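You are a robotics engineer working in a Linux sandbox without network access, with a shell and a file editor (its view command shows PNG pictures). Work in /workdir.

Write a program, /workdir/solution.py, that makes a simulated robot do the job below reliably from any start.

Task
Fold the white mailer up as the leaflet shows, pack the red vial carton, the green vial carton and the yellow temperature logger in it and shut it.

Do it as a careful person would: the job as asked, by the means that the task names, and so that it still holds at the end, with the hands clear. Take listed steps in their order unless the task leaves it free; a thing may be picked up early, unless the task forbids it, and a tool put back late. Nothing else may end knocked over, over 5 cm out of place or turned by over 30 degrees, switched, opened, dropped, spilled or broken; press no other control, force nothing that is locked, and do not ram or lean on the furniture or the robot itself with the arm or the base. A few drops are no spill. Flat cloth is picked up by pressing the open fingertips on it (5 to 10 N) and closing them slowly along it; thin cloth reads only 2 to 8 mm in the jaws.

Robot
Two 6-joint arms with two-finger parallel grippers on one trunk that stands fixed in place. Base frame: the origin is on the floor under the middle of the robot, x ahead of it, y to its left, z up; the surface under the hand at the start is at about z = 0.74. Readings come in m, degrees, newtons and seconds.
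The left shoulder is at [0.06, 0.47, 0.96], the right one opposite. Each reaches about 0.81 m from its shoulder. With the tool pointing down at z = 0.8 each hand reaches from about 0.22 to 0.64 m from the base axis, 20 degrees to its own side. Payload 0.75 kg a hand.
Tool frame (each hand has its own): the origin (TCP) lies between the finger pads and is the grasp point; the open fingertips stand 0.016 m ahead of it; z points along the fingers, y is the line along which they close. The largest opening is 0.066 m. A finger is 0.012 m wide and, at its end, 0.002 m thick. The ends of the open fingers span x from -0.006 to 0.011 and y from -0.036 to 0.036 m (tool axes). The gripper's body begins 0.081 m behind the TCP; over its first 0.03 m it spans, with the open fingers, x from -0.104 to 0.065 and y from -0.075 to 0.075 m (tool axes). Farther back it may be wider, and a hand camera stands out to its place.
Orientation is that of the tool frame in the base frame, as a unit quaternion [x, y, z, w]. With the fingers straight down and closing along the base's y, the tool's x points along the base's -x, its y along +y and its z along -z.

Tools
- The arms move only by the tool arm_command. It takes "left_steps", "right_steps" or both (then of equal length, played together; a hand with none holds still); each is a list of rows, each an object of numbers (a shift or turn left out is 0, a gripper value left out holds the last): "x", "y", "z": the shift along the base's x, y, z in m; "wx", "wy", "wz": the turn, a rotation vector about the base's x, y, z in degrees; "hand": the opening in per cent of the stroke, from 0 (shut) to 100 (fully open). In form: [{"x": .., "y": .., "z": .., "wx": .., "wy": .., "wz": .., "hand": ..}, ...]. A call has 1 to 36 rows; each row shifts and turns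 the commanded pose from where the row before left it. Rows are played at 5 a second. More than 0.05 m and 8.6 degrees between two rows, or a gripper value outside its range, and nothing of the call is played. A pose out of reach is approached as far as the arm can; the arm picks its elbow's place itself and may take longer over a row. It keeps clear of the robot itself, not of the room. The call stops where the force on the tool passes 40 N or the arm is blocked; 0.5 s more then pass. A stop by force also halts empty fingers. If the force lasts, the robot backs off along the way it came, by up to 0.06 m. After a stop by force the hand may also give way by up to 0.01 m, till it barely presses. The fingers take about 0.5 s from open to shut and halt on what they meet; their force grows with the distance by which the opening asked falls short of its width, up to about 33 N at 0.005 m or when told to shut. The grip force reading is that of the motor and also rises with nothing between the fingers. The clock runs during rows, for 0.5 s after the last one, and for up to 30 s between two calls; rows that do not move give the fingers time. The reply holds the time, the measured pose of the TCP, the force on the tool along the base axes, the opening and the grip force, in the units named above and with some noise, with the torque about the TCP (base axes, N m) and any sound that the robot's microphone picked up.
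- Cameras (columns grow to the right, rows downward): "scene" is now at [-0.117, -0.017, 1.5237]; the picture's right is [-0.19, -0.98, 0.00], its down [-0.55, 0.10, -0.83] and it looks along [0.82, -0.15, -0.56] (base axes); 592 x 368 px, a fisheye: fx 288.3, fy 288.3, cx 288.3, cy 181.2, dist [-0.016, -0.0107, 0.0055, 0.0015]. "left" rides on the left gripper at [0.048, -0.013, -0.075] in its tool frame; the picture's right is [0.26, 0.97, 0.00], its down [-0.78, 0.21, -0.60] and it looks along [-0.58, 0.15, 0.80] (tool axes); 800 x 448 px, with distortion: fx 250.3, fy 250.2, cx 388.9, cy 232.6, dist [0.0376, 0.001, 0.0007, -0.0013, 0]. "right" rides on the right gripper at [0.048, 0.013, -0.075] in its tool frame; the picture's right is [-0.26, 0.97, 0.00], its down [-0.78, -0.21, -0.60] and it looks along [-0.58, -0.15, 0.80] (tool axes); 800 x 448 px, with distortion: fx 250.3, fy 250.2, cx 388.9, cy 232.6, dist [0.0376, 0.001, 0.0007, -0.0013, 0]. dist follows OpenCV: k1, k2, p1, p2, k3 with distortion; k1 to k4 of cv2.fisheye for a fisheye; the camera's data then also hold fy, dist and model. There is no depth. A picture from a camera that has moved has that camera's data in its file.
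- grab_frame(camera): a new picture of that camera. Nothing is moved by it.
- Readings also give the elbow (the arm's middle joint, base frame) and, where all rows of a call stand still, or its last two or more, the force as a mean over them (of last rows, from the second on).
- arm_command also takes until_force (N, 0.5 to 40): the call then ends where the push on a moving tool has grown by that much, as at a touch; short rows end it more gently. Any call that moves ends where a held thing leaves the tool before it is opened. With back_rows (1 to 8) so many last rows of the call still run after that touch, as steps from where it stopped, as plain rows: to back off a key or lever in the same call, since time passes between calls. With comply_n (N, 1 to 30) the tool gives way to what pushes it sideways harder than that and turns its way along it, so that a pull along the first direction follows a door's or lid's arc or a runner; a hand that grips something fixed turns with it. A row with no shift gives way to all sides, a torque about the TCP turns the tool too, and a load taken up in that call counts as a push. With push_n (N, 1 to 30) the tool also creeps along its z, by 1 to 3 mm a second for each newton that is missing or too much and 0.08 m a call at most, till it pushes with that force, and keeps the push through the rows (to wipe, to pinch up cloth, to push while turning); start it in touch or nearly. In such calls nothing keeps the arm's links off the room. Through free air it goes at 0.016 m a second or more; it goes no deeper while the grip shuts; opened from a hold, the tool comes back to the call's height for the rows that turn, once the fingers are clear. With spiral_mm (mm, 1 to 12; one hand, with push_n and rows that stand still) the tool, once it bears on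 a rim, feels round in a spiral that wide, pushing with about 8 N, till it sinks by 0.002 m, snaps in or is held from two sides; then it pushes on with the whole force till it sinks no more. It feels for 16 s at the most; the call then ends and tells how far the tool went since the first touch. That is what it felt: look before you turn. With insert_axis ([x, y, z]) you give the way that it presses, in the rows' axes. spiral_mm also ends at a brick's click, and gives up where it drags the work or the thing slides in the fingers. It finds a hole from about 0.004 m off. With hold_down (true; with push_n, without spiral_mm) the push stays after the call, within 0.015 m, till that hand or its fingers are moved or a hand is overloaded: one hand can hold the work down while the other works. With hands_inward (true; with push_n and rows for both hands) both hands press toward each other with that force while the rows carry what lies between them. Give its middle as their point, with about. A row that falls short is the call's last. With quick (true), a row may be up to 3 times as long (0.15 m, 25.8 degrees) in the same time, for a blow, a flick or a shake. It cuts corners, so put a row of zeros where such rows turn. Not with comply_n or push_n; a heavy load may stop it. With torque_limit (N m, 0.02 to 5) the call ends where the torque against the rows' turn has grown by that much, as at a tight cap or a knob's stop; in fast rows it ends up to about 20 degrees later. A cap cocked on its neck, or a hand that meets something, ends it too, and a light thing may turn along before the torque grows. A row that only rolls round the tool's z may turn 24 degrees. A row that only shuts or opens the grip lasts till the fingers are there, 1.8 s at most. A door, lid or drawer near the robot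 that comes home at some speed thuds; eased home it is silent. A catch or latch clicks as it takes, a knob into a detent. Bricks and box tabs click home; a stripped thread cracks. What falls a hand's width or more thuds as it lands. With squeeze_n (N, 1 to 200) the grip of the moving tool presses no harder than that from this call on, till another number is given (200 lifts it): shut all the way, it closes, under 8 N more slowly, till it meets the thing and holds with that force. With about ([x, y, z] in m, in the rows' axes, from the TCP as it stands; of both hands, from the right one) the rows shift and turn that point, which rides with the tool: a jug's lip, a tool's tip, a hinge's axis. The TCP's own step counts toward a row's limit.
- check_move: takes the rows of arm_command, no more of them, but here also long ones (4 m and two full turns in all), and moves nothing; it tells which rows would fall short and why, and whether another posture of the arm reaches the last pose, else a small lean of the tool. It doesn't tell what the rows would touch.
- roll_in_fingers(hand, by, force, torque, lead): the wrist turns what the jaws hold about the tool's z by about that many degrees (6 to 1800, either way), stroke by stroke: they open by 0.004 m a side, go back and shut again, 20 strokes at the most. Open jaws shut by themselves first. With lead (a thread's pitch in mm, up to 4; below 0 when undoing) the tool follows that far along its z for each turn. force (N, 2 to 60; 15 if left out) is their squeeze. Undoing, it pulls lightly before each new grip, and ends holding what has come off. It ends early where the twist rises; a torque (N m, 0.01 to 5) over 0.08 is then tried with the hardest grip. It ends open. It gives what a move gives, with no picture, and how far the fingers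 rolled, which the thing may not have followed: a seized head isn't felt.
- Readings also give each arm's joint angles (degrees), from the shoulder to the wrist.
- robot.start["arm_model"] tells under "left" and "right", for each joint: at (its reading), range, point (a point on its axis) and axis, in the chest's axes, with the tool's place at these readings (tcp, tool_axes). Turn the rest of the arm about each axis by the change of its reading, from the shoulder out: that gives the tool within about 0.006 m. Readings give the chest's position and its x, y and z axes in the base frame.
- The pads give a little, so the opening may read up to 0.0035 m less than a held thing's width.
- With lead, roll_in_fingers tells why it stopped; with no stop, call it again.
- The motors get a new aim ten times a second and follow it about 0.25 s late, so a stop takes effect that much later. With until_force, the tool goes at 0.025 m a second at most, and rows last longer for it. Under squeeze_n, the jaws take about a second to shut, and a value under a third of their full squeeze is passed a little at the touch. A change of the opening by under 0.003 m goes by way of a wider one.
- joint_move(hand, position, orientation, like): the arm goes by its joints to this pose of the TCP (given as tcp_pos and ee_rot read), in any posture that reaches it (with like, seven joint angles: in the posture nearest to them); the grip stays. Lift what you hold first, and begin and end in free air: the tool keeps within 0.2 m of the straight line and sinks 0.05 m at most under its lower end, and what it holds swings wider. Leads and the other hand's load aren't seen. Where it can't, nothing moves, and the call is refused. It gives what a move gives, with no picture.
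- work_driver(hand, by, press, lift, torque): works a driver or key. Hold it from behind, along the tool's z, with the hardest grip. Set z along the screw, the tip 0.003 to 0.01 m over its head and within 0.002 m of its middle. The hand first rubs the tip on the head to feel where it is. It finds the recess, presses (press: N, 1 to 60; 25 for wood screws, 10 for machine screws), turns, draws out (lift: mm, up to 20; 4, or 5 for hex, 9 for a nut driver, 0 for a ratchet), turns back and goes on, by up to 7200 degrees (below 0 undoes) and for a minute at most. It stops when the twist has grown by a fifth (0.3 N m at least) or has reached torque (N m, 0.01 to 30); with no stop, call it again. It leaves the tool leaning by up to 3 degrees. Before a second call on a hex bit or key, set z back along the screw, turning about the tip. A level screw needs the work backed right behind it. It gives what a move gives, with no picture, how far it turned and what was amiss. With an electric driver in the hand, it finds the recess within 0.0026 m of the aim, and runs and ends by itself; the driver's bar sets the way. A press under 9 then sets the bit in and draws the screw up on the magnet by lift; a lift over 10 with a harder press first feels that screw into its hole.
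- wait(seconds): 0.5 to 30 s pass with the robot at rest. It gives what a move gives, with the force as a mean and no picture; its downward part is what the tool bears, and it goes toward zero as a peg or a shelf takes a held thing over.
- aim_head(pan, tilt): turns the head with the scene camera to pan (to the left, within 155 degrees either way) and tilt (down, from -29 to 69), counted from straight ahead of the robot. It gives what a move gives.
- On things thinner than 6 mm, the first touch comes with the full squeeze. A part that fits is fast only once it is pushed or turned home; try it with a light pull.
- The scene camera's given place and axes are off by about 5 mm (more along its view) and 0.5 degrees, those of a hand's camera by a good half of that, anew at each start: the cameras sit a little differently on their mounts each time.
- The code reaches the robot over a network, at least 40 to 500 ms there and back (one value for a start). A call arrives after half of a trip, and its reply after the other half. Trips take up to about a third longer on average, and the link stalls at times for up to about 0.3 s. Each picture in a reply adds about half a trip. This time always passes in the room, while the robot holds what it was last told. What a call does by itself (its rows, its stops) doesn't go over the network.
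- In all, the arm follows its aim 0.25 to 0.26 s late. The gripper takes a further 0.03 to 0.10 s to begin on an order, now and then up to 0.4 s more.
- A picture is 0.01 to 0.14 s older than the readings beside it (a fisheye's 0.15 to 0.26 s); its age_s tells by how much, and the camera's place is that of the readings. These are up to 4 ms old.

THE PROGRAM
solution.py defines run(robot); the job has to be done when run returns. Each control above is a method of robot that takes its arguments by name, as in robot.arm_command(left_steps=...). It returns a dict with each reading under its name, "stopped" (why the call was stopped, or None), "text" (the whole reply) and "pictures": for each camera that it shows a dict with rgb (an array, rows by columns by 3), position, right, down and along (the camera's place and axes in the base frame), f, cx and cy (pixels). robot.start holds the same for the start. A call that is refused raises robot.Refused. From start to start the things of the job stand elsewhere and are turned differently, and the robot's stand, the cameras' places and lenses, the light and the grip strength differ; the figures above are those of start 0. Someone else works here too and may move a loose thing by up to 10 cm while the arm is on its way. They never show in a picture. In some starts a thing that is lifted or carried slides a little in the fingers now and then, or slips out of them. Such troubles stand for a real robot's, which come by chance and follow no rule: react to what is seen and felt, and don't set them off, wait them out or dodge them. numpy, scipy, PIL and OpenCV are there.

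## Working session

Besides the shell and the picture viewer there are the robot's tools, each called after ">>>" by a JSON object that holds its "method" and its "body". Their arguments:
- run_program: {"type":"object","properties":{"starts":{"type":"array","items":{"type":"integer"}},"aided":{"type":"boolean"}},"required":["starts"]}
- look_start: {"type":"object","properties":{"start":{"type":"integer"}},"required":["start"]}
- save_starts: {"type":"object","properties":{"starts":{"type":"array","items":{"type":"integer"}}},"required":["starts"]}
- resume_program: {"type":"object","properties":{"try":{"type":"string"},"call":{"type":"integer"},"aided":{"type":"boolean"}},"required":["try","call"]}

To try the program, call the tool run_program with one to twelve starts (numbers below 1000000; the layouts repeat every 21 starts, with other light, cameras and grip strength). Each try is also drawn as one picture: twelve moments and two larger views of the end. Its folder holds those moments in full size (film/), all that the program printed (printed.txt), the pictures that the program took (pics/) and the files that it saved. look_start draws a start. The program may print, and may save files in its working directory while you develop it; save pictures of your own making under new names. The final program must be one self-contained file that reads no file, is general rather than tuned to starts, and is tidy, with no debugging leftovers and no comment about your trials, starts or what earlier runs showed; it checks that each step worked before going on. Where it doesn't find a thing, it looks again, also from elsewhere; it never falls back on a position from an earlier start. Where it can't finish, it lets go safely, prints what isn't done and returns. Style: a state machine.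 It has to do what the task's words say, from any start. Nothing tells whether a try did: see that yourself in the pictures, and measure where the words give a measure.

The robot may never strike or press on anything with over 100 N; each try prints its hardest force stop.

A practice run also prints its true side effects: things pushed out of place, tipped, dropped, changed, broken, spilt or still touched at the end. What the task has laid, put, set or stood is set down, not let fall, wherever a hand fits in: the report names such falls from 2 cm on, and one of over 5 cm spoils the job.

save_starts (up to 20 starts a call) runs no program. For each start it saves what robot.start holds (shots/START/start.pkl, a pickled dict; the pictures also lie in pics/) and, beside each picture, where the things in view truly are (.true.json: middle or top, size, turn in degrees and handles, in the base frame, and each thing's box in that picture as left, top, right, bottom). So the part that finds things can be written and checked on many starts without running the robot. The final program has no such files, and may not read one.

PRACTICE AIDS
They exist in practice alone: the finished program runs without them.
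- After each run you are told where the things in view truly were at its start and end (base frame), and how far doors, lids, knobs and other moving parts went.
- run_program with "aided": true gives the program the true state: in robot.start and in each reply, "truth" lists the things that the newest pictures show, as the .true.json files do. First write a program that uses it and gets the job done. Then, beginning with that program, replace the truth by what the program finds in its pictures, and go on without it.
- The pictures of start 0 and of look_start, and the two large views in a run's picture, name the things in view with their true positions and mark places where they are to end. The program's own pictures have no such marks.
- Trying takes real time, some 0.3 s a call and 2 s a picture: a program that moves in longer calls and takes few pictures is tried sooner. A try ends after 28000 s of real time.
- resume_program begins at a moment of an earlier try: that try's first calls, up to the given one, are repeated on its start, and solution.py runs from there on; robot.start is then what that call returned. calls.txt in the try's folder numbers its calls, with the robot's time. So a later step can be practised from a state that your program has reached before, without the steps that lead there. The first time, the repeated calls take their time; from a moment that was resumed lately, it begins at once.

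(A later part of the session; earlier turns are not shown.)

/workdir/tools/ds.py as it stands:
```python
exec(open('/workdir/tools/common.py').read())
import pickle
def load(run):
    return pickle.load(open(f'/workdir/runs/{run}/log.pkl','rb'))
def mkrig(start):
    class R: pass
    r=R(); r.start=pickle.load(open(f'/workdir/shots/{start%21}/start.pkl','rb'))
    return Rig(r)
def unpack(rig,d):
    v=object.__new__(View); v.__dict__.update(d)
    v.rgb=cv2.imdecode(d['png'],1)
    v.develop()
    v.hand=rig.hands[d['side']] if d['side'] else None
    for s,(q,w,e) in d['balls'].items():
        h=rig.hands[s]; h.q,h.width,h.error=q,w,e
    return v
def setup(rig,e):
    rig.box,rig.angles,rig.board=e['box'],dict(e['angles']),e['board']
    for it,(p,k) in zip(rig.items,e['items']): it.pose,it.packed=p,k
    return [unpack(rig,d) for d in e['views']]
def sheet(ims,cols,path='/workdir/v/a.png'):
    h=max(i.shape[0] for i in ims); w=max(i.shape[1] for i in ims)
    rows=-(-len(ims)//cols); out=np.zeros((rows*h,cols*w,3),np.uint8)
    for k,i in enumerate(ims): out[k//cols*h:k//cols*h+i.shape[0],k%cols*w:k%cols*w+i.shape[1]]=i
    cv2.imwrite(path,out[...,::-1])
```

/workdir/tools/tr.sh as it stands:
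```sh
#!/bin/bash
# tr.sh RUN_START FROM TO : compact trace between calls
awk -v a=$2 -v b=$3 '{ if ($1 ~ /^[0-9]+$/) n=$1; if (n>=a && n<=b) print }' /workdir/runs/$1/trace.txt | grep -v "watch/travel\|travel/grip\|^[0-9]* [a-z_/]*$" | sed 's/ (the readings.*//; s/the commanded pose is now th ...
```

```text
truly, parts that move: white mailer right outer wall turns from 90 (shut) to 0 (open) degrees: -0 at the start, -3.8 to 90.4 on the way, 89.6 at the end; white mailer right wall top turns from 90 (shut) to 0 (open) degrees: 0 at the start, -0.2 to 98.2 on the way, 82.9 at the end; white mailer right inner wall turns from 90 (shut) to 0 (open) degrees: 0 at the start, -0.2 to 110.2 on the way, 96.4 at the end; white mailer right back ear turns from 90 (shut) to 0 (open) degrees: 0 at the start, -76.5 to 172 on the way, 89.5 at the end; white mailer right front ear turns from 90 (shut) to 0 (open) degrees: -0 at the start, -78.4 to 172 on the way, 89.5 at the end; white mailer back wall turns from 90 (shut) to 0 (open) degrees: -0 at the start, -0.1 to 162.4 on the way, 89.5 at the end; white mailer right lid wing turns from 90 (shut) to 0 (open) degrees: 0 at the start, -6.5 to 172 on the way, 89.5 at the end; white mailer left lid wing turns from 90 (shut) to 0 (open) degrees: 0 at the start, -13.6 to 172 on the way, 89.8 at the end
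END shut 872 Router=90 Rtop=83 Rinner=96 Rbe=90 Rfe=90 back=90 Rwing=90 Lwing=90 front=88 Lbe=90 lid=93 Louter=90 tuck=87 Ltop=94 Linner=86 Lfe=90 cpu 46

start 126: the program ran to its end; ended at 1344 s after 858 calls; force stops 0; side effects: none; picture: runs/124_start126/film.png
truly, at the start (base frame, m): white mailer middle [0.323, -0.028, 0.741], turned -106.0 degrees; red vial carton middle [0.319, 0.277, 0.756], turned -115.0 degrees; white mailer inside top [0.327, -0.029, 0.743], turned -106.0 degrees; green vial carton middle [0.436, 0.258, 0.756], turned -93.0 degrees; yellow temperature logger middle [0.35, -0.436, 0.749], turned -130.0 degrees; white mailer left inner wall middle [0.377, 0.159, 0.741], turned to 0.0 degrees (shut 90.0, open 0.0); white mailer left wall top middle [0.367, 0.126, 0.741], turned to 0.0 degrees (shut 90.0, open 0.0); white mailer left outer wall middle [0.358, 0.092, 0.741], turned to -0.0 degrees (shut 90.0, open 0.0); white mailer right outer wall middle [0.288, -0.148, 0.741], turned to -0.0 degrees (shut 90.0, open 0.0); white mailer right back ear middle [0.372, -0.16, 0.741], turned to 0.0 degrees (shut 90.0, open 0.0); white mailer left front ear middle [0.274, 0.105, 0.741], turned to -0.0 degrees (shut 90.0, open 0.0); white mailer right wall top middle [0.278, -0.181, 0.741], turned to 0.0 degrees (shut 90.0, open 0.0); white mailer left back ear middle [0.435, 0.058, 0.741], turned to 0.0 degrees (shut 90.0, open 0.0); white mailer right inner wall middle [0.269, -0.214, 0.741], turned to 0.0 degrees (shut 90.0, open 0.0); white mailer back wall middle [0.405, -0.051, 0.741], turned to -0.0 degrees (shut 90.0, open 0.0); white mailer right front ear middle [0.21, -0.113, 0.741], turned to -0.0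 degrees (shut 90.0, open 0.0)
truly, at the end (base frame, m): white mailer left wall top middle [0.37, 0.084, 0.804], turned to 93.0 degrees (shut 90.0, open 0.0); white mailer left outer wall middle [0.37, 0.088, 0.773], turned to 89.6 degrees (shut 90.0, open 0.0); white mailer left lid wing middle [0.373, 0.076, 0.779], turned to 90.7 degrees (shut 90.0, open 0.0); white mailer left inner wall middle [0.37, 0.08, 0.773], turned to 86.4 degrees (shut 90.0, open 0.0); white mailer right wall top middle [0.369, -0.096, 0.805], turned to 80.1 degrees (shut 90.0, open 0.0); white mailer right outer wall middle [0.369, -0.099, 0.773], turned to 89.6 degrees (shut 90.0, open 0.0); white mailer right inner wall middle [0.369, -0.092, 0.775], turned to 99.2 degrees (shut 90.0, open 0.0); white mailer lid middle [0.372, -0.006, 0.802], turned to 93.0 degrees (shut 90.0, open 0.0); white mailer front wall middle [0.316, -0.006, 0.773], turned to 90.9 degrees (shut 90.0, open 0.0); white mailer back wall middle [0.424, -0.006, 0.773], turned to 89.5 degrees (shut 90.0, open 0.0); leaflet middle [0.715, -0.106, 0.873], turned -88.0 degrees; spare grid tray middle [0.548, 0.68, 0.914], turned -90.0 degrees
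truly, parts that move: white mailer left inner wall turns from 90 (shut) to 0 (open) degrees: 0 at the start, -0.1 to 108.1 on the way, 86.4 at the end; white mailer left wall top turns from 90 (shut) to 0 (open) degrees: 0 at the start, 0 to 98.1 on the way, 93 at the end; white mailer left outer wall turns from 90 (shut) to 0 (open) degrees: -0 at the start, -0.1 to 90.4 on the way, 89.6 at the end; white mailer right outer wall turns from 90 (shut) to 0 (open) degrees: -0 at the start, -3.5 to 90.3 on the way, 89.6 at the end; white mailer right back ear turns from 90 (shut) to 0 (open) degrees: 0 at the start, -75 to 172 on the way, 89.5 at the end; white mailer left front ear turns from 90 (shut) to 0 (open) degrees: -0 at the start, -77.7 to 172 on the way, 89.5 at the end; white mailer right wall top turns from 90 (shut) to 0 (open) degrees: 0 at the start, -0.2 to 98.1 on the way, 80.1 at the end; white mailer left back ear turns from 90 (shut) to 0 (open) degrees: 0 at the start, -75 to 172 on the way, 89.5 at the end
green carton: the green vial carton is not held properly
@710 END shut 858 Linner=86 Ltop=93 Louter=90 Router=90 Rbe=90 Lfe=90 Rtop=80 Lbe=90 Rinner=99 back=90 Rfe=90 Rwing=92 front=91 lid=93 Lwing=91 tuck=87 cpu 48

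start 127: the program ran to its end; ended at 1222 s after 870 calls; force stops 0; side effects: none; picture: runs/124_start127/film.png
truly, at the start (base frame, m): white mailer middle [0.314, -0.061, 0.741], turned -99.0 degrees; red vial carton middle [0.312, 0.287, 0.756], turned -81.0 degrees; white mailer inside top [0.318, -0.062, 0.743], turned -99.0 degrees; green vial carton middle [0.515, 0.235, 0.756], turned -79.0 degrees; yellow temperature logger middle [0.285, -0.377, 0.749], turned -92.0 degrees; white mailer left inner wall middle [0.345, 0.131, 0.741], turned to 0.0 degrees (shut 90.0, open 0.0); white mailer left wall top middle [0.34, 0.097, 0.741], turned to 0.0 degrees (shut 90.0, open 0.0); white mailer left outer wall middle [0.334, 0.062, 0.741], turned to -0.0 degrees (shut 90.0, open 0.0); white mailer left front ear middle [0.249, 0.065, 0.741], turned to -0.0 degrees (shut 90.0, open 0.0); white mailer left back ear middle [0.415, 0.038, 0.741], turned to 0.0 degrees (shut 90.0, open 0.0); white mailer right back ear middle [0.379, -0.187, 0.741], turned to 0.0 degrees (shut 90.0, open 0.0); white mailer front wall middle [0.23, -0.047, 0.741], turned to 0.0 degrees (shut 90.0, open 0.0); white mailer left lid wing middle [0.498, 0.016, 0.741], turned to 0.0 degrees (shut 90.0, open 0.0); white mailer back wall middle [0.399, -0.075, 0.741], turned to -0.0 degrees (shut 90.0, open 0.0); white mailer right outer wall middle [0.294, -0.184, 0.741], turned to -0.0 degrees (shut 90.0, open 0.0); white mailer right wall top middle [0.288, -0.219, 0.741], turned to 0.0 degrees (shut 90.0, open 0.0)
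truly, at the end (base frame, m): white mailer middle [0.358, -0.003, 0.741], turned -86.0 degrees; red vial carton middle [0.261, 0.326, 0.756], turned 0.0 degrees; white mailer inside top [0.362, -0.003, 0.743], turned -86.0 degrees; green vial carton middle [0.53, 0.31, 0.756], turned 180.0 degrees; yellow temperature logger middle [0.274, -0.406, 0.749], turned -90.0 degrees; white mailer left lid wing middle [0.426, 0.083, 0.858], turned to 90.4 degrees (shut 90.0, open 0.0); white mailer left wall top middle [0.352, 0.087, 0.805], turned to 81.0 degrees (shut 90.0, open 0.0); white mailer left outer wall middle [0.352, 0.09, 0.773], turned to 89.6 degrees (shut 90.0, open 0.0); white mailer left back ear middle [0.382, 0.089, 0.771], turned to 89.5 degrees (shut 90.0, open 0.0); white mailer left inner wall middle [0.353, 0.083, 0.775], turned to 98.3 degrees (shut 90.0, open 0.0); white mailer left front ear middle [0.321, 0.085, 0.772], turned to 89.5 degrees (shut 90.0, open 0.0); white mailer right lid wing middle [0.436, -0.08, 0.858], turned to 92.1 degrees (shut 90.0, open 0.0); white mailer right wall top middle [0.363, -0.093, 0.805], turned to 85.2 degrees (shut 90.0, open 0.0); white mailer right outer wall middle [0.364, -0.096, 0.773], turned to 89.6 degrees (shut 90.0, open 0.0); white mailer right front ear middle [0.332, -0.095, 0.772], turned to 89.5 degrees (shut 90.0, open 0.0); white mailer right inner wall middle [0.363, -0.089, 0.774], turned to 94.1 degrees (shut 90.0, open 0.0)
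truly, parts that move: white mailer left inner wall turns from 90 (shut) to 0 (open) degrees: 0 at the start, -0.1 to 109.6 on the way, 98.3 at the end; white mailer left wall top turns from 90 (shut) to 0 (open) degrees: 0 at the start, -0.1 to 98 on the way, 81 at the end; white mailer left outer wall turns from 90 (shut) to 0 (open) degrees: -0 at the start, -0.1 to 90.4 on the way, 89.6 at the end; white mailer left front ear turns from 90 (shut) to 0 (open) degrees: -0 at the start, -78.5 to 172 on the way, 89.5 at the end; white mailer left back ear turns from 90 (shut) to 0 (open) degrees: 0 at the start, -74.2 to 172 on the way, 89.5 at the end; white mailer right back ear turns from 90 (shut) to 0 (open) degrees: 0 at the start, -74.2 to 172 on the way, 89.5 at the end; white mailer front wall turns from 90 (shut) to 0 (open) degrees: 0 at the start, 0 to 163.2 on the way, 88.1 at the end; white mailer left lid wing turns from 90 (shut) to 0 (open) degrees: 0 at the start, -12.1 to 172 on the way, 90.4 at the end
right wing: the right wing panel stands at 51 degrees
@617 red carton: the left hand cannot reach the red vial carton
@729 red carton: the left hand cannot reach the red vial carton
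@766 red carton: the left hand cannot reach the red vial carton
@800 red carton: the left hand cannot reach the red vial carton
@835 red carton: the left hand cannot reach the red vial carton
not done: red carton, green carton, logger, shut
END red carton 870 Linner=98 Ltop=81 Louter=90 Lfe=90 Lbe=90 Rbe=90 front=88 Lwing=90 back=91 Router=90 Rtop=85 Rinner=94 Rwing=92 Rfe=90 lid=-46 tuck=58 cpu 57

start 128: the program ran to its end; ended at 1110 s after 841 calls; force stops 0; side effects: none; picture: runs/124_start128/film.png
truly, at the start (base frame, m): white mailer middle [0.325, -0.025, 0.741], turned -123.0 degrees; red vial carton middle [0.332, 0.299, 0.756], turned -112.0 degrees; white mailer inside top [0.328, -0.027, 0.743], turned -123.0 degrees; green vial carton middle [0.528, 0.233, 0.756], turned -91.0 degrees; yellow temperature logger middle [0.394, -0.39, 0.749], turned -57.0 degrees; white mailer left front ear middle [0.316, 0.116, 0.741], turned to -0.0 degrees (shut 90.0, open 0.0); white mailer left outer wall middle [0.393, 0.08, 0.741], turned to -0.0 degrees (shut 90.0, open 0.0); white mailer left wall top middle [0.412, 0.109, 0.741], turned to 0.0 degrees (shut 90.0, open 0.0); white mailer right back ear middle [0.334, -0.166, 0.741], turned to 0.0 degrees (shut 90.0, open 0.0); white mailer left inner wall middle [0.43, 0.138, 0.741], turned to 0.0 degrees (shut 90.0, open 0.0); white mailer right outer wall middle [0.257, -0.13, 0.741], turned to -0.0 degrees (shut 90.0, open 0.0); white mailer front wall middle [0.253, 0.021, 0.741], turned to 0.0 degrees (shut 90.0, open 0.0); white mailer back wall middle [0.397, -0.072, 0.741], turned to -0.0 degrees (shut 90.0, open 0.0); white mailer right wall top middle [0.238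, -0.159, 0.741], turned to 0.0 degrees (shut 90.0, open 0.0); white mailer right lid wing middle [0.41, -0.206, 0.741], turned to 0.0 degrees (shut 90.0, open 0.0); white mailer right inner wall middle [0.219, -0.188, 0.741], turned to 0.0 degrees (shut 90.0, open 0.0)
truly, at the end (base frame, m): white mailer left wall top middle [0.359, 0.082, 0.804], turned to 93.7 degrees (shut 90.0, open 0.0); white mailer left outer wall middle [0.359, 0.086, 0.773], turned to 89.6 degrees (shut 90.0, open 0.0); white mailer right wall top middle [0.358, -0.098, 0.805], turned to 85.5 degrees (shut 90.0, open 0.0); white mailer left lid wing middle [0.362, 0.074, 0.779], turned to 89.7 degrees (shut 90.0, open 0.0); white mailer left inner wall middle [0.359, 0.079, 0.773], turned to 85.7 degrees (shut 90.0, open 0.0); white mailer right outer wall middle [0.358, -0.101, 0.773], turned to 89.6 degrees (shut 90.0, open 0.0); white mailer right inner wall middle [0.358, -0.094, 0.774], turned to 93.8 degrees (shut 90.0, open 0.0); white mailer lid middle [0.361, -0.008, 0.802], turned to 93.1 degrees (shut 90.0, open 0.0); white mailer front wall middle [0.305, -0.007, 0.773], turned to 90.9 degrees (shut 90.0, open 0.0); white mailer back wall middle [0.413, -0.008, 0.773], turned to 89.4 degrees (shut 90.0, open 0.0)
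truly, parts that move: white mailer left front ear turns from 90 (shut) to 0 (open) degrees: -0 at the start, -78 to 172 on the way, 89.5 at the end; white mailer left outer wall turns from 90 (shut) to 0 (open) degrees: -0 at the start, -0.1 to 90.4 on the way, 89.6 at the end; white mailer left wall top turns from 90 (shut) to 0 (open) degrees: 0 at the start, -0.1 to 98.8 on the way, 93.7 at the end; white mailer right back ear turns from 90 (shut) to 0 (open) degrees: 0 at the start, -74.9 to 172 on the way, 89.5 at the end; white mailer left inner wall turns from 90 (shut) to 0 (open) degrees: 0 at the start, -0.1 to 110.2 on the way, 85.7 at the end; white mailer right outer wall turns from 90 (shut) to 0 (open) degrees: -0 at the start, -3.2 to 90.3 on the way, 89.6 at the end; white mailer front wall turns from 90 (shut) to 0 (open) degrees: 0 at the start, 0 to 163.1 on the way, 90.9 at the end; white mailer back wall turns from 90 (shut) to 0 (open) degrees: -0 at the start, -0 to 162 on the way, 89.4 at the end
END shut 841 Lfe=90 Louter=90 Ltop=94 Rbe=90 Linner=86 Router=90 front=91 back=89 Rtop=86 Rwing=90 Rinner=94 lid=93 Lbe=90 tuck=86 Lwing=90 Rfe=90 cpu 46
```

```bash
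cd /workdir; tail -20 /tmp/d1.txt; ls runs/124_start127 | head -50; cat tools/tq.sh; cat tools/ck.py
```

```text
7 23s 709 DRAWy>0.29,-0.30 r>0.28,0.33,-90 g>0.53,0.31,-0 y>0.28,-0.41,-90
8 27s 697 r>0.28,0.33,-90 g>0.52,0.33,-90 y>0.52,-0.40,-90
9 24s 698 r>0.28,0.33,-90 g>0.53,0.31,0 y>0.52,-0.40,-90
10 28s 698 r>0.26,0.31,-0 g>0.52,0.33,-90 y>0.44,-0.46,-0
11 30s 712 DRAWr>0.28,0.27 r>0.26,0.33,-0 g>0.52,0.33,-90 y>0.43,-0.47,0
12 25s 705 r>0.26,0.34,180 g>0.52,0.33,-90 y>0.41,-0.47,-0
13 21s 680 r>0.28,0.33,-90 g>0.52,0.32,-90
14 21s 694 r>0.28,0.32,-90 g>0.52,0.33,-90 y>0.30,-0.47,180
15 23s 699 r>0.52,0.32,-90 g>0.58,0.33,-90 y>0.35,-0.47,180
16 22s 694 r>0.26,0.31,180 g>0.52,0.33,-90 y>0.27,-0.41,90
17 26s 694 r>0.26,0.31,0 g>0.52,0.33,-90 y>0.28,-0.40,-90
18 27s 698 r>0.52,0.36,-90 g>0.28,0.34,-90 y>0.28,-0.41,-90
19 24s 695 r>0.28,0.33,-90 g>0.52,0.32,-90 y>0.44,-0.47,0
20 22s 695 r>0.26,0.31,180 g>0.52,0.33,90 y>0.41,-0.47,0
('item', 'back wall', 'bring/slide', 'l') 7 @11
('item', 'back wall', 'draw_out/bear_down', 'l') -12 @11
('item', 'back wall', 'draw_out/draw_out', 'l') -12 @11
('item', 'back wall', 'draw_out/touch_down', 'l') -10 @11
('item', 'back wall', 'take_along/descend', 'l') -3 @11
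('item', 'red carton', 'take_along/descend', 'l') 7 @15
calls.txt
ck_0.pkl
ck_19.pkl
ck_190.pkl
ck_249.pkl
ck_324.pkl
ck_383.pkl
ck_425.pkl
ck_481.pkl
ck_545.pkl
ck_579.pkl
ck_617.pkl
ck_653.pkl
ck_690.pkl
ck_729.pkl
ck_766.pkl
ck_800.pkl
ck_835.pkl
film
film.png
log.pkl
pics
printed.txt
solution.py
trace.txt
#!/bin/bash
/workdir/tools/tr.sh $1 $2 $3 300 | grep -v "${4:-XXXX}" | sed 's/ \(Ltop\|Rtop\|Linner\|Rinner\)[:=][-+0-9]*//g; s/ \[\(red\|green\|yellow\)[^]]*\]//g' | cut -c1-170
exec(open('/workdir/tools/ds.py').read())
def ck(path):
    class U(pickle.Unpickler):
        def persistent_load(s, n): return None if n == 'ROBOT' else globals()[n]
    return U(open('/workdir/runs/'+path+'.pkl','rb')).load()[1]
```

```bash
cd /workdir; cat dev/steps.py
```

```text
# ---------------------------------------------------------------- looking and checking

WORK_Y = -0.04      # the mailer is folded this far to the left of the robot's middle
PACKING = (0.365, -0.01, 0)      # where it stands while the lid is worked and the things are packed
# From where a hand looks at the flat blank: place (mm from its middle), lean and roll.
SURVEY = [((20, 100, 150), (-0.35, 0.35), 0), ((0, 100, 100), (0, 0.35), 70), ((0, 60, 80), (0, 0.8), 0)]


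def locate(rig, *hands, loose=()):
    """Finds the mailer's pose and angles anew, from the head and from these hands."""
    views = [rig.look(hand) for hand in (None, *hands)]
    for item in rig.items:
        if not item.packed:
            notice(rig, item, views[0])
    track(rig, views, loose)
    return views[0]


def inspect(rig, *loose):
    """Looks the mailer over with all cameras but that of a hand which holds it."""
    free = [hand for hand in rig.hands.values() if hand is not rig.holder]
    for hand in free:
        rig.watch(hand)
    return locate(rig, *free, loose=loose)


def confirm(rig, *hands):
    """Makes sure that the mailer is still about where the hands were sent."""
    before = rig.box
    locate(rig, *hands)
    if gap(before, rig.box)[0] > 0.015 or gap(before, rig.box)[1] > 8:
        raise Trouble('the mailer has moved')


def expect(rig, name, low, high):
    """Checks the angle of a crease, as last seen."""
    if not low <= rig.angles[name] <= high:
        raise Trouble(f'the {name} panel stands at {rig.angles[name]:.0f} degrees')


def seek(rig, item):
    """Looks for a thing from the head, then with both hands from several places."""
    if item.pose is not None or notice(rig, item, rig.look()):
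        return
    for x, y in ((0.3, 0.3), (0.5, 0.3), (0.3, 0.1)):
        for hand in rig.hands.values():
            rig.travel(hand, [pose((x, WORK_Y + hand.sign * y, 0.97), (0.15, 0, -1), (0, 1, 0), (1, 0, 0))], STROKE)
            if notice(rig, item, rig.look(hand)) or notice(rig, item, rig.look()):
                return
            rig.watch(hand)
    raise Trouble(f'the {item.name} is not in sight')


def make_ready(rig, item):
    """Finds a thing, and draws it away from the robot's base where no hand gets over it."""
    limit = 0.235 if item.size[2] < 0.02 else 0.185      # a leaning hand can take a tall thing, but not a flat one
    seek(rig, item)
    for _ in range(3):
        if item.points()[:, 0].min() < limit:
            release(rig)
            draw_out(rig, hand_for(rig, item), item)
            inspect(rig)


def release(rig):
    """Has the hand that holds the mailer down leave it."""
    if rig.holder:
        leave_inside(rig, rig.holder)
        rig.holder = None
        inspect(rig)


def take_hold(rig, hand, v, width):
    """Has this hand, and no other, stand inside the mailer."""
    release(rig)
    stand_inside(rig, hand, v, width)
    rig.holder = hand
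    rig.watch(rig.other(hand))
    confirm(rig, rig.other(hand))


def bring(rig, x, y, yaw, slack=1.0):
    """Slides the mailer to where the next step suits the arms."""
    goal = on_table(x, y, yaw)
    for tries in range(5):
        if gap(rig.box, goal)[0] < 0.012 * slack and gap(rig.box, goal)[1] < 4 * slack + max(0, tries - 1):
            return
        release(rig)
        holds = {}
        for hand in rig.hands.values():
            holds[hand], opening = sliding_hold(rig, hand)
            rig.travel(hand, [holds[hand](rig.box, 50), holds[hand](rig.box, 3), holds[hand](goal, 3)], opening)
        confirm(rig, rig.left, rig.right)
        slide(rig, goal, holds, 2.5 + 1.5 * min(tries, 2))
        inspect(rig)
        slack = max(slack, 1)
    raise Trouble('the mailer does not slide to its place')


def in_the_way(points, margin=0):
    """Whether any of these points lies where the hands come low while they fold."""
    x, y = np.abs(points[:, :2] - (0.392, WORK_Y)).T - margin
    return (((x < 0.16) & (y < 0.325)) | ((x < 0.09) & (y < 0.39))).any()


def way_in(box, hand, item, v):
    """The way by which a hand brings a thing into the mailer, to v beside the middle of its floor."""
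    u, z = (-6, 6) if item.place else (5, 14)      # round the logger, the fingers' thick parts keep off the cartons
    places = (-15, hand.sign * 200, 42), (-15, hand.sign * 165, 82), (-15, v, 82), (u, v, 82), (u, v, z)
    return [box @ frame(mm(*place)) for place in places]


def set_aside(rig, hand, item):
    """Takes a thing to the nearest spot that is out of the way and from which it can be packed."""
    others = cKDTree(np.vstack([other.points() for other in rig.items if other is not item]))
    spots = [on_table(x, WORK_Y + hand.sign * y, yaw) for x in np.arange(0.26, 0.58, 0.015)
             for y in np.arange(0.35, 0.47, 0.015) for yaw in (0, 90)]
    for spot in sorted(spots, key=lambda spot: gap(spot, item.pose)[0]):
        points, way = item.points(spot), [shift(0, 0, 0.04) @ spot, spot]
        same = gap(spot, item.pose)[0] < 0.02 and abs(spot[:3, 0] @ item.pose[:3, 0]) > 0.95
        free = not in_the_way(points, 0.008) and points[:, 1].max() < 0.39 and others.query(points)[0].min() > 0.026
        if (free and not same and route_of(rig, hand, item, spot, way_in(on_table(*PACKING), hand, item, item.place))
                and route_of(rig, hand, item, item.pose, way)):
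            carry(rig, hand, item, way)
            return inspect(rig)
    raise Trouble(f'the {item.name} cannot be set aside')


def hand_for(rig, item):
    return rig.left if item.pose[1, 3] > rig.box[1, 3] else rig.right


def clear_table(rig):
    """Sets aside what lies in the way."""
    for item in rig.items:
        make_ready(rig, item)
    for item in rig.items:
        if in_the_way(item.points()):
            release(rig)
            set_aside(rig, hand_for(rig, item), item)


# ---------------------------------------------------------------- the states of the job

def find_mailer(rig):
    """The flat blank's rough place, with the head's picture that shows it."""
    for pan, tilt in ((0, 48), (15, 55), (-15, 55), (0, 38)):
        rig.take(rig.robot.aim_head(pan=pan, tilt=tilt))
        scene = rig.look()
        box = find_blank(scene)
        if box is not None:
            return box, scene
    raise Trouble('the mailer is not in sight')


def survey(rig):
    """Finds the blank and the leaflet, and calibrates the arms and the cameras on the blank."""
    hands, rig.box, rig.head = list(rig.hands.values()), None, np.eye(4)
    for hand in hands:
        hand.error, hand.mount = 0 * hand.error, hand.mount_read
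        rig.jump(hand, hand.joints_for(aim((0.33, hand.sign * 0.36, 1.02), -UP, (0, 1, 0)), hand.q)[0])
    rig.grip({hand: STROKE for hand in hands})
    box, scene = find_mailer(rig)
    rough, seen, misfit = box, [], np.inf
    for hand in hands:
        s, c = hand.sign, np.maximum(box[:3, 3], (0.3, -1, 0))
        for p, lean, roll in SURVEY:
            place = aim(c + mm(*p) * (1, s, 1), (lean[0], -s * lean[1], -1), (0, 1, 0)) @ turn(UP, s * roll)
            rig.move({hand: place}, speed=0.2, spin=38)
            view = rig.look(hand)
            if hand.mount is hand.mount_read:
                hand.mount_read = inv(hand.tcp) @ view.reported
                hand.mount = fit_mount(view, hand.mount_read, hand.width)
                view.pose = hand.camera(view.q)
            fit = sight_blank(view, box)
            if fit:
                seen.append((view, *fit))
                box, misfit = calibrate(hands, seen, box)
        rig.move({hand: aim(c + (0, s * 0.22, 0.14), (0, -s * 0.5, -1), (0, 1, 0))}, speed=0.2)
    if len(seen) < 5 or misfit > 2 or gap(rough, box)[0] > 0.03:
        raise Trouble('the views of the mailer do not agree')
    rig.box = on_table(*box[:2, 3], yaw_of(box))
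    camera = fit_camera(scene, inv(rig.box) @ scene.reported, BLANK_EDGES, scene.pale, (6, 4, 3, 2, 2),
                        (0.007, np.radians(0.7)), 10)[0]
    rig.head = rig.box @ camera @ inv(scene.reported)
    scene.pose = rig.head @ scene.reported
    rig.board = find_board(scene, rig.box)
    for item in rig.items:
        notice(rig, item, scene)


def raise_wall(rig, wall):
    """Creases the back or the front wall, so that it stands up by itself."""
    hand, helper = rig.left, rig.right
    ear = f'{hand.side} {wall} ear'
    if wall == 'back':
        bring(rig, min(0.33, rig.board - 0.288), WORK_Y, -10)
    else:
        bring(rig, 0.357, WORK_Y, -6, 2)
    clear_table(rig)
    if rig.angles[wall] < 84:
        if rig.angles[wall] < 30:
            hold_wall(rig, wall, helper)
            confirm(rig, hand)
            for _ in range(3):
                if rig.angles[ear] < 16:
                    rub_ear(rig, wall, hand)
                    rig.angles[ear] = 20
                    locate(rig, hand, loose=[ear])
            expect(rig, ear, 14, 60)
        pinch_ear(rig, wall, hand)
        if rig.angles[wall] < 30:
            let_go(rig, helper, mm(0, helper.sign * 60, 40))
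        lay_wall_over(rig, wall, hand, helper)
        locate(rig, helper, loose=[wall])
        expect(rig, wall, 130, 170)
        press_wall(rig, wall, helper, hand)
        inspect(rig, wall)
    expect(rig, wall, 84, 110)


def lid_back(rig):
    """Gets the lid out of the way of the hands."""
    hand, helper = rig.left, rig.right
    bring(rig, 0.357, WORK_Y, -6)
    if rig.angles['lid'] > -33:
        hold(rig, helper, (-40, hand.sign * 30), (0.15, hand.sign * 0.1, -1), (1, 0, 0), 0, 14)
        confirm(rig, hand)
        bend_lid_back(rig, hand)
        let_go(rig, helper, mm(-10, 0, 90))
        inspect(rig, 'lid')
    expect(rig, 'lid', -65, -33)


def fold_ears(rig, hand):
    """Folds the two ears on a hand's side, which also stands their walls up true."""
    ears = {wall: f'{hand.side} {wall} ear' for wall in ('front', 'back')}
    due = lambda wall: rig.angles[ears[wall]] < 80 or (rig.angles[wall] < 85.5 and not rig.locked)
    if any(map(due, ears)):
        bring(rig, 0.39, WORK_Y, -3, 2 if hand is rig.right and rig.box[0, 3] > 0.379 else 0.8)
        clear_table(rig)
        take_hold(rig, rig.other(hand), 25 if hand is rig.left else 38, 0.051)
    for wall, ear in ears.items():
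        if due(wall):
            fold_ear(rig, wall, hand)
            inspect(rig, ear)
        expect(rig, ear, 80, 110)


def raise_flap(rig, hand, flap):
    """Gets a side flap off the table, till its outer wall stands up by itself."""
    lies_flat = lambda: apply(folded(flap[2], rig.angles), mm(0, hand.sign * 224, 0))[2] < 0.016
    for _ in range(5):
        if lies_flat():
            rub_side(rig, hand)
            locate(rig, hand, loose=flap)
    if lies_flat():
        raise Trouble(f'the {hand.side} side flap does not come off the table')
    if rig.angles[flap[0]] < 24:
        lift_side(rig, hand)
        locate(rig, hand, loose=flap)
        expect(rig, flap[0], 20, 70)


def lock_side(rig, hand):
    """Rolls a side wall over its ears, till its tabs click into the floor."""
    flap = [f'{hand.side} {name}' for name in ('outer', 'top', 'inner')]
    if hand.side in rig.locked:
        return
    if rig.angles[flap[0]] < 20:
        fold_ears(rig, hand)
        bring(rig, 0.388, WORK_Y, -3, 2.5)
        clear_table(rig)
    take_hold(rig, rig.other(hand), 38, 0.04)
    if rig.angles[flap[0]] < 24:
        raise_flap(rig, hand, flap)
    if rig.angles[flap[0]] < 80:
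        rig.heard = ''
        roll_side(rig, hand)
    else:
        straddle_side(rig, hand)
    home = draw_tabs_in(rig, hand)
    inspect(rig, *flap)
    if not home:
        raise Trouble(f'the tabs of the {hand.side} wall did not go in')
    expect(rig, flap[0], 84, 96)
    rig.locked.append(hand.side)
    rig.angles.update(locked_angles(hand.side), front=90, back=90)


def set_sides(rig):
    """Presses both side walls home, on the way to where the lid is worked."""
    bring(rig, *PACKING, 0)


def crease_lid(rig, hand):
    """Creases the tuck flap, unless that is done, and the wing on a hand's side."""
    wing = hand.side + ' wing'
    if rig.angles['tuck'] < 45 or rig.angles[wing] < 84:
        bring(rig, *PACKING, 2)
        release(rig)
        rig.holder = rig.other(hand)
        if any(item.packed for item in rig.items):
            hold_ridge(rig, rig.holder)
        else:
            hold(rig, rig.holder, (-10, rig.holder.sign * 5), (0, hand.sign * 0.25, -1), (1, 0, 0), 0.022, 12)
        confirm(rig, hand)
    if rig.angles['tuck'] < 45:
        lid = rig.angles['lid']
        lead_tuck(rig, hand, 244, (lid, 125), (lid, 58))      # no farther: the flap's spring is to hold the lid shut
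        inspect(rig, 'tuck', 'lid')
        expect(rig, 'tuck', 45, 80)
    if rig.angles[wing] < 84:
        fold_wing(rig, hand)
        inspect(rig, wing, 'lid')
        expect(rig, wing, 84, 115)


def lies_at(rig, item, scene):
    """Where a thing lies across the floor (mm), if it is in its place: a carton on each side, the logger between."""
    v = place_across(rig, item, scene) if item.packed else None
    return v if v is not None and abs(v - 1.3 * item.place) < 24 else None


def pack(rig, count):
    """Lays the first so many things in the mailer."""
    release(rig)
    bring(rig, *PACKING, 2)
    scene = inspect(rig)
    for item in rig.items[:count]:
        if lies_at(rig, item, scene) is not None:
            continue
        item.packed = False
        notice(rig, item, scene)
        make_ready(rig, item)
        hand, inside = hand_for(rig, item), in_mailer(rig, item.pose[:3, 3])
        v = item.place if item.place or inside else part_cartons(rig, hand, scene)
        way = way_in(rig.box, hand, item, v)[3 * inside:]
        if not route_of(rig, hand, item, item.pose, way):
            set_aside(rig, hand, item)
        carry(rig, hand, item, way)
        item.packed, scene = True, inspect(rig)
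        if lies_at(rig, item, scene) is None:
            raise Trouble(f'the {item.name} is not in its place')


def part_cartons(rig, hand, scene):
    """Sees to it that the fingers with the logger fit between the cartons. Returns the middle between them."""
    for _ in range(3):
        right, left = (lies_at(rig, carton, scene) for carton in rig.items[:2])
        if right is None or left is None:
            break
        if left - right > 91:
            return (left + right) / 2
        make_room(rig, hand, (left + right) / 2)
        scene = inspect(rig)
    raise Trouble('the cartons leave no room between them')


def reopen_lid(rig, hand, helper):
    """Bends a lid that has sprung out again back to where it was, and creases its wings anew."""
    hold_ridge(rig, helper)
    confirm(rig, hand)
    lead_tuck(rig, hand, 256, (-80, rig.angles['tuck']), (-42, rig.angles['tuck']))
    leave_ridge(rig, helper)
    inspect(rig, 'lid', 'tuck')
    expect(rig, 'lid', -65, -10)
    for side in (hand, helper):
        rig.angles[side.side + ' wing'] = 80
        crease_lid(rig, side)
    release(rig)


def shut(rig):
    """Brings the lid over, with its wings inside the walls and its tuck flap behind the front wall."""
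    hand, helper = rig.right, rig.left
    if rig.angles['lid'] < 57:
        bring(rig, *PACKING, 2)
        if rig.angles['lid'] > -10:
            reopen_lid(rig, hand, helper)
        hold_ridge(rig, helper)
        confirm(rig, hand)
        catch_tuck(rig, hand)
        leave_ridge(rig, helper)
        rig.watch(helper)
        locate(rig, helper, loose=('lid', 'tuck'))
        expect(rig, 'lid', 10, 70)
        expect(rig, 'tuck', 80, 128)
        back_up(rig, helper)
        seat_lid(rig, hand)
        let_go(rig, helper, mm(15, helper.sign * 30, 60))
        inspect(rig, 'lid', 'tuck')
        expect(rig, 'lid', 57, 100)
    press_lid(rig, hand)
    inspect(rig, 'lid', 'tuck')
    expect(rig, 'lid', 80, 100)


def back_off(rig):
    """Lets go safely: puts back what is carried, and draws the hands out the way they point, the holder last."""
    for hand in rig.hands.values():
        hand.stopped()
        hand.lead = LEAD.mean(0)
        rig.resume(hand, hand.chain.fk(hand.q + hand.lead))
    if rig.load and rig.load[0].width > 0.01:
        put_back(rig)
    holder, rig.load, rig.holder = rig.holder, None, None
    if holder:
        bear_down(rig, holder, holder.aimed, 8)
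    for hand in sorted(rig.hands.values(), key=lambda hand: hand is holder):
        if hand.tip[2, 3] < TABLE + 0.17:
            low = rig.box is not None and in_mailer(rig, hand.tip[:3, 3]) and hand.tip[2, 3] < TABLE + 0.012
            inside = low and hand.opening > 0.033      # its fingers' backs lie against the walls
            if hand is holder:
                rig.move({hand: shift(0, 0, 0.002) @ hand.aimed})
            rig.grip({hand: 0.03 if inside else max(hand.opening, min(STROKE, hand.width + 0.014))}, squeeze_n=200)
            out = shift(0, 0, 0.003) @ hand.aimed @ shift(0, 0, -0.07)
            rig.move({hand: out}, speed=0.06)
            rig.move({hand: shift(0, 0, 0.03) @ out})


def recover(rig):
    """Lets go, and finds out anew how everything stands."""
    back_off(rig)
    if rig.box is not None:
        inspect(rig, *free_creases(rig))
        rig.locked = [side for side in rig.locked if rig.angles[side + ' outer'] > 80]


def give_up(rig, undone):
    """Lets go as far as the arms will move, and tells what is left of the job."""
    with suppress(Trouble, rig.robot.Refused):
        back_off(rig)
    print('not done:', ', '.join(undone))


# ---------------------------------------------------------------- the state machine

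RETRIES = 4
UNREADABLE = ValueError, IndexError, cv2.error      # what a fit raises on a picture that shows too little


def states(rig):
    """The states of the job with their actions, in the leaflet's order."""
    return {'survey': survey,
            'back wall': partial(raise_wall, wall='back'),
            'lid back': lid_back,
            'front wall': partial(raise_wall, wall='front'),
            'left ears': partial(fold_ears, hand=rig.left),
            'right ears': partial(fold_ears, hand=rig.right),
            'right side': partial(lock_side, hand=rig.right),
            'left side': partial(lock_side, hand=rig.left),
            'set sides': set_sides,
            'right wing': partial(crease_lid, hand=rig.right),
            'left wing': partial(crease_lid, hand=rig.left),
            'red carton': partial(pack, count=1),
            'green carton': partial(pack, count=2),
            'logger': partial(pack, count=3),
            'shut': shut}


def run(robot):
    """A state that has worked leads to the next; one that has failed leads through 'recover' back to itself."""
    rig = Rig(robot)
    actions = states(rig)
    undone, actions['recover'] = list(actions), recover
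    state, failures = undone[0], 0
    while state not in ('done', 'give up'):
        try:
            actions[state](rig)
        except (Trouble, robot.Refused, *UNREADABLE) as trouble:
            print(f'{state}: {trouble}')
            failures += 1
            state = 'recover' if failures <= RETRIES else 'give up'
        else:
            if state != 'recover':
                undone, failures = undone[1:], 0
            state = undone[0] if undone else 'done'
    if undone:
        give_up(rig, undone)
```

```bash
cd /workdir; grep -n "^def " dev/moves.py; awk '/^LEANS/,/^def make_room/' dev/moves.py
```

```text
6:def lower(rig, hand, p, along, closing, width, z):
14:def touch_down(rig, tips):
26:def bear_down(rig, hand, tip, force):
35:def hold(rig, hand, p, along, closing=None, width=0.03, force=10):
42:def let_go(rig, hand, away):
49:def stand_inside(rig, hand, v, width):
58:def leave_inside(rig, hand):
65:def on_ridge(rig, box, s, z):
71:def sliding_hold(rig, hand):
82:def slide(rig, goal, holds, drive):
128:def rub_ear(rig, wall, hand):
140:def rub_side(rig, hand):
152:def hold_wall(rig, wall, hand):
156:def ear_grip(box, wall, s, degrees):
164:def pinch(rig, hand, what):
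171:def pinch_ear(rig, wall, hand):
194:def lay_wall_over(rig, wall, hand, helper):
203:def press_wall(rig, wall, hand, holder):
228:def bend_lid_back(rig, hand):
250:def wrap_key(panel, s, u, along, v, inner, outer, force=0):
268:def wrap(rig, hand, keys):
276:def fold_ear(rig, wall, hand):
282:def fold_wing(rig, hand):
288:def lead_tuck(rig, hand, u, far, rest):
308:def side_key(box, s, v, z, lean, width):
314:def roll_key(box, s, angle, r, lean):
333:def locked_angles(side):
338:def side_keys(rig, hand):
343:def lift_side(rig, hand):
353:def tilt_holder(rig, degrees):
360:def roll_side(rig, hand):
383:def straddle_side(rig, hand):
390:def draw_tabs_in(rig, hand):
414:def hold_ridge(rig, hand):
422:def leave_ridge(rig, hand):
428:def back_up(rig, hand):
440:def lid_key(box, s, lid, tuck, d, a, off, lean):
462:def lid_keys(rig, hand, table):
466:def catch_tuck(rig, hand):
478:def off_lid(tip):
483:def seat_lid(rig, hand):
492:def press_lid(rig, hand):
514:def grip_on(place, item, end, roll, pitch):
520:def off_thing(tip):
525:def has_room(route, width):
530:def room_among(things, route, width):
536:def route_of(rig, hand, item, start, way):
564:def descend(rig, hand, goal, up):
576:def approach(rig, hand, item, plan, opening):
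591:def check_load(rig):
598:def set_free(rig):
607:def take_along(rig, hand, item, route, grip=1):
627:def carry(rig, hand, item, way):
636:def put_back(rig):
645:def make_room(rig, hand, v):
660:def low_grips(item):
680:def draw_route(rig, hand, item):
694:def drag_route(hand, item):
702:def draw_out(rig, hand, item):
LEANS = [(0, 0.25), (0, 0), (0, 0.5), (12, 0.25), (22, 0.25), (30, 0.25), (0, 0.9), (20, 0.6), (35, 0.6)]


def grip_on(place, item, end, roll, pitch):
    """Fingertips across a thing that lies at a place, the camera toward one of its ends."""
    return (place @ turn(UP, end) @ shift(0, 0, max(item.size[2] / 2, item.size[2] - 0.013)) @ turn((1, 0, 0), roll)
            @ pose((0, 0, 0), (pitch, 0, -1), (0, 1, 0), camera=(1, 0, 0)))


def off_thing(tip):
    """The way on which the fingers leave a thing that they have set down."""
    return [shift(0, 0, 0.025) @ tip, shift(0, 0, 0.045) @ tip, shift(0, 0, 0.055) @ tip @ shift(0, 0, -0.03)]


def has_room(route, width):
    """Whether the gripper keeps off the solids on a route, and as far from the base as the robot itself demands."""
    return all(room_for(*gripper_balls(shift(-0.011, 0, 0) @ tip @ inv(TIP), width)) > 0.004 for tip in route)


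def room_among(things, route, width):
    """How far the gripper stays from the points in a tree."""
    balls = [gripper_balls(tip @ inv(TIP), width) for tip in route]
    return min((things.query(centres)[0] - radii).min() for centres, radii in balls)


def route_of(rig, hand, item, start, way):
    """The fingertips' route that takes a thing from a place along a way, leaning as needed to keep clear; or None."""
    packing = in_mailer(rig, way[-1][:3, 3])      # there the camera is on the lid's side, and the hand leans off it
    others = cKDTree(np.vstack([other.points() for other in rig.items
                                if other is not item and other.pose is not None and not other.packed] + [UP * 9]))
    for roll, pitch in LEANS[:1] if packing else LEANS:
        options = []
        for end, other, side, swing in product((0, 180), (0,) if packing else (0, 180), {roll, -roll}, (0, 180)):
            grasp = grip_on(start, item, end, side, pitch)
            places = [grip_on(place, item, other, side, pitch) for place in way]
            lifted = shift(0, 0, (way[0] - start)[2, 3]) @ grasp
            if swing and gap(lifted, places[0])[1] < 120:      # a wide turn may go either way round
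                continue
            middle = blend(lifted, places[0], 0.5)
            route = [grasp @ shift(0, 0, -0.07), grasp, lifted, turn(UP, swing, middle[:3, 3]) @ middle, *places]
            if has_room(route, item.size[1] + 0.02):
                near = room_among(others, route, item.size[1] + 0.02)
                try:
                    q = hand.posture_for(route + off_thing(route[-1]))
                except Trouble:
                    continue
                cost = gap(grasp, route[-1])[1] + swing / 4 + 10 * np.abs(q - hand.q).sum() - 2e4 * min(near, 0.005)
                options.append((cost, len(options), route))
        if options:
            return min(options)[2]
    return None


def descend(rig, hand, goal, up):
    """Lowers a hand to a pose, the last bit in steps. Where it touches, it backs off and tells how far short it is."""
    rig.move({hand: frame(0.022 * up) @ goal}, speed=0.07, settle=2)
    for height in (0.01, 0.005, 0):
        rig.move({hand: frame(height * up) @ goal}, speed=0.04)
        short = (hand.tip - goal)[:3, 3] @ up
        if short > height + 0.0025 and hand.force[2] > 12:
            rig.move({hand: frame((short + 0.002) * up) @ goal})
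            return short
    return 0


def approach(rig, hand, item, plan, opening):
    """Goes to the start of a route, planned anew till the thing is seen at rest from there. Returns it, or None."""
    sure = False
    for _ in range(5):
        route = plan()
        if route is None:
            return None
        distance, angle = gap(hand.tip, route[0])
        if sure and distance < 0.03 and angle < 30 and hand.trace(route, hand.q) is not None:
            return route
        rig.travel(hand, route, opening)
        sure = sight_item(rig, item, hand)
    raise Trouble(f'the {item.name} is not seen clearly')


def check_load(rig):
    """Checks that the jaws are as far apart as the carried thing is wide, seen along them."""
    hand, item, grasp, _ = rig.load
    if not item.size[1] - 0.005 < hand.width < np.abs(grasp[:3, 1] @ item.pose[:3, :3]) @ item.size + 0.004:
        raise Trouble(f'the {item.name} is not held properly')


def set_free(rig):
    """Opens the jaws just enough to leave the thing that they hold, and lifts them off it."""
    hand, rig.load = rig.load[0], None
    rig.grip({hand: min(STROKE, hand.width + 0.0055)}, squeeze_n=200)
    clear, *away = off_thing(hand.aimed)
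    rig.move({hand: clear}, speed=0.05)
    rig.move({hand: away})


def take_along(rig, hand, item, route, grip=1):
    """Follows a route, gripping a thing at the pose with this index and setting it down at the end."""
    grasp, *over, end = route[grip:]
    if descend(rig, hand, route[1], -route[1][:3, 2]) and hand.tip[2, 3] > TABLE + 0.018:      # lower, it is the table
        raise Trouble(f'the fingers do not get round the {item.name}')
    if grip > 1:
        rig.move({hand: route[2:grip + 1]}, speed=0.02, spin=15)
    rig.grip({hand: 0}, squeeze_n=15)
    rig.load = hand, item, grasp, max(tip[2, 3] for tip in over)
    check_load(rig)
    rig.move({hand: over})
    check_load(rig)
    short = descend(rig, hand, end, UP)
    check_load(rig)
    if short > 0.012:
        raise Trouble(f'the {item.name} meets something on its way down')
    set_free(rig)
    item.pose = end @ inv(grasp) @ item.pose


def carry(rig, hand, item, way):
    """Takes a thing along a way and sets it down at its end."""
    opening = item.size[1] + (0.012 if in_mailer(rig, item.pose[:3, 3]) else 0.02)
    route = approach(rig, hand, item, lambda: route_of(rig, hand, item, item.pose, way), opening)
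    if route is None:
        raise Trouble(f'the {hand.side} hand cannot reach the {item.name}')
    take_along(rig, hand, item, route)


def put_back(rig):
    """Takes the thing that a hand holds back to where it was gripped."""
    hand, _, grasp, top = rig.load
    if gap(hand.tip, grasp)[0] > 0.02:
        rig.move({hand: [shift(0, 0, top - tip[2, 3]) @ tip for tip in (hand.tip, grasp)]}, speed=0.08)
        descend(rig, hand, grasp, UP)
    set_free(rig)


def make_room(rig, hand, v):
```

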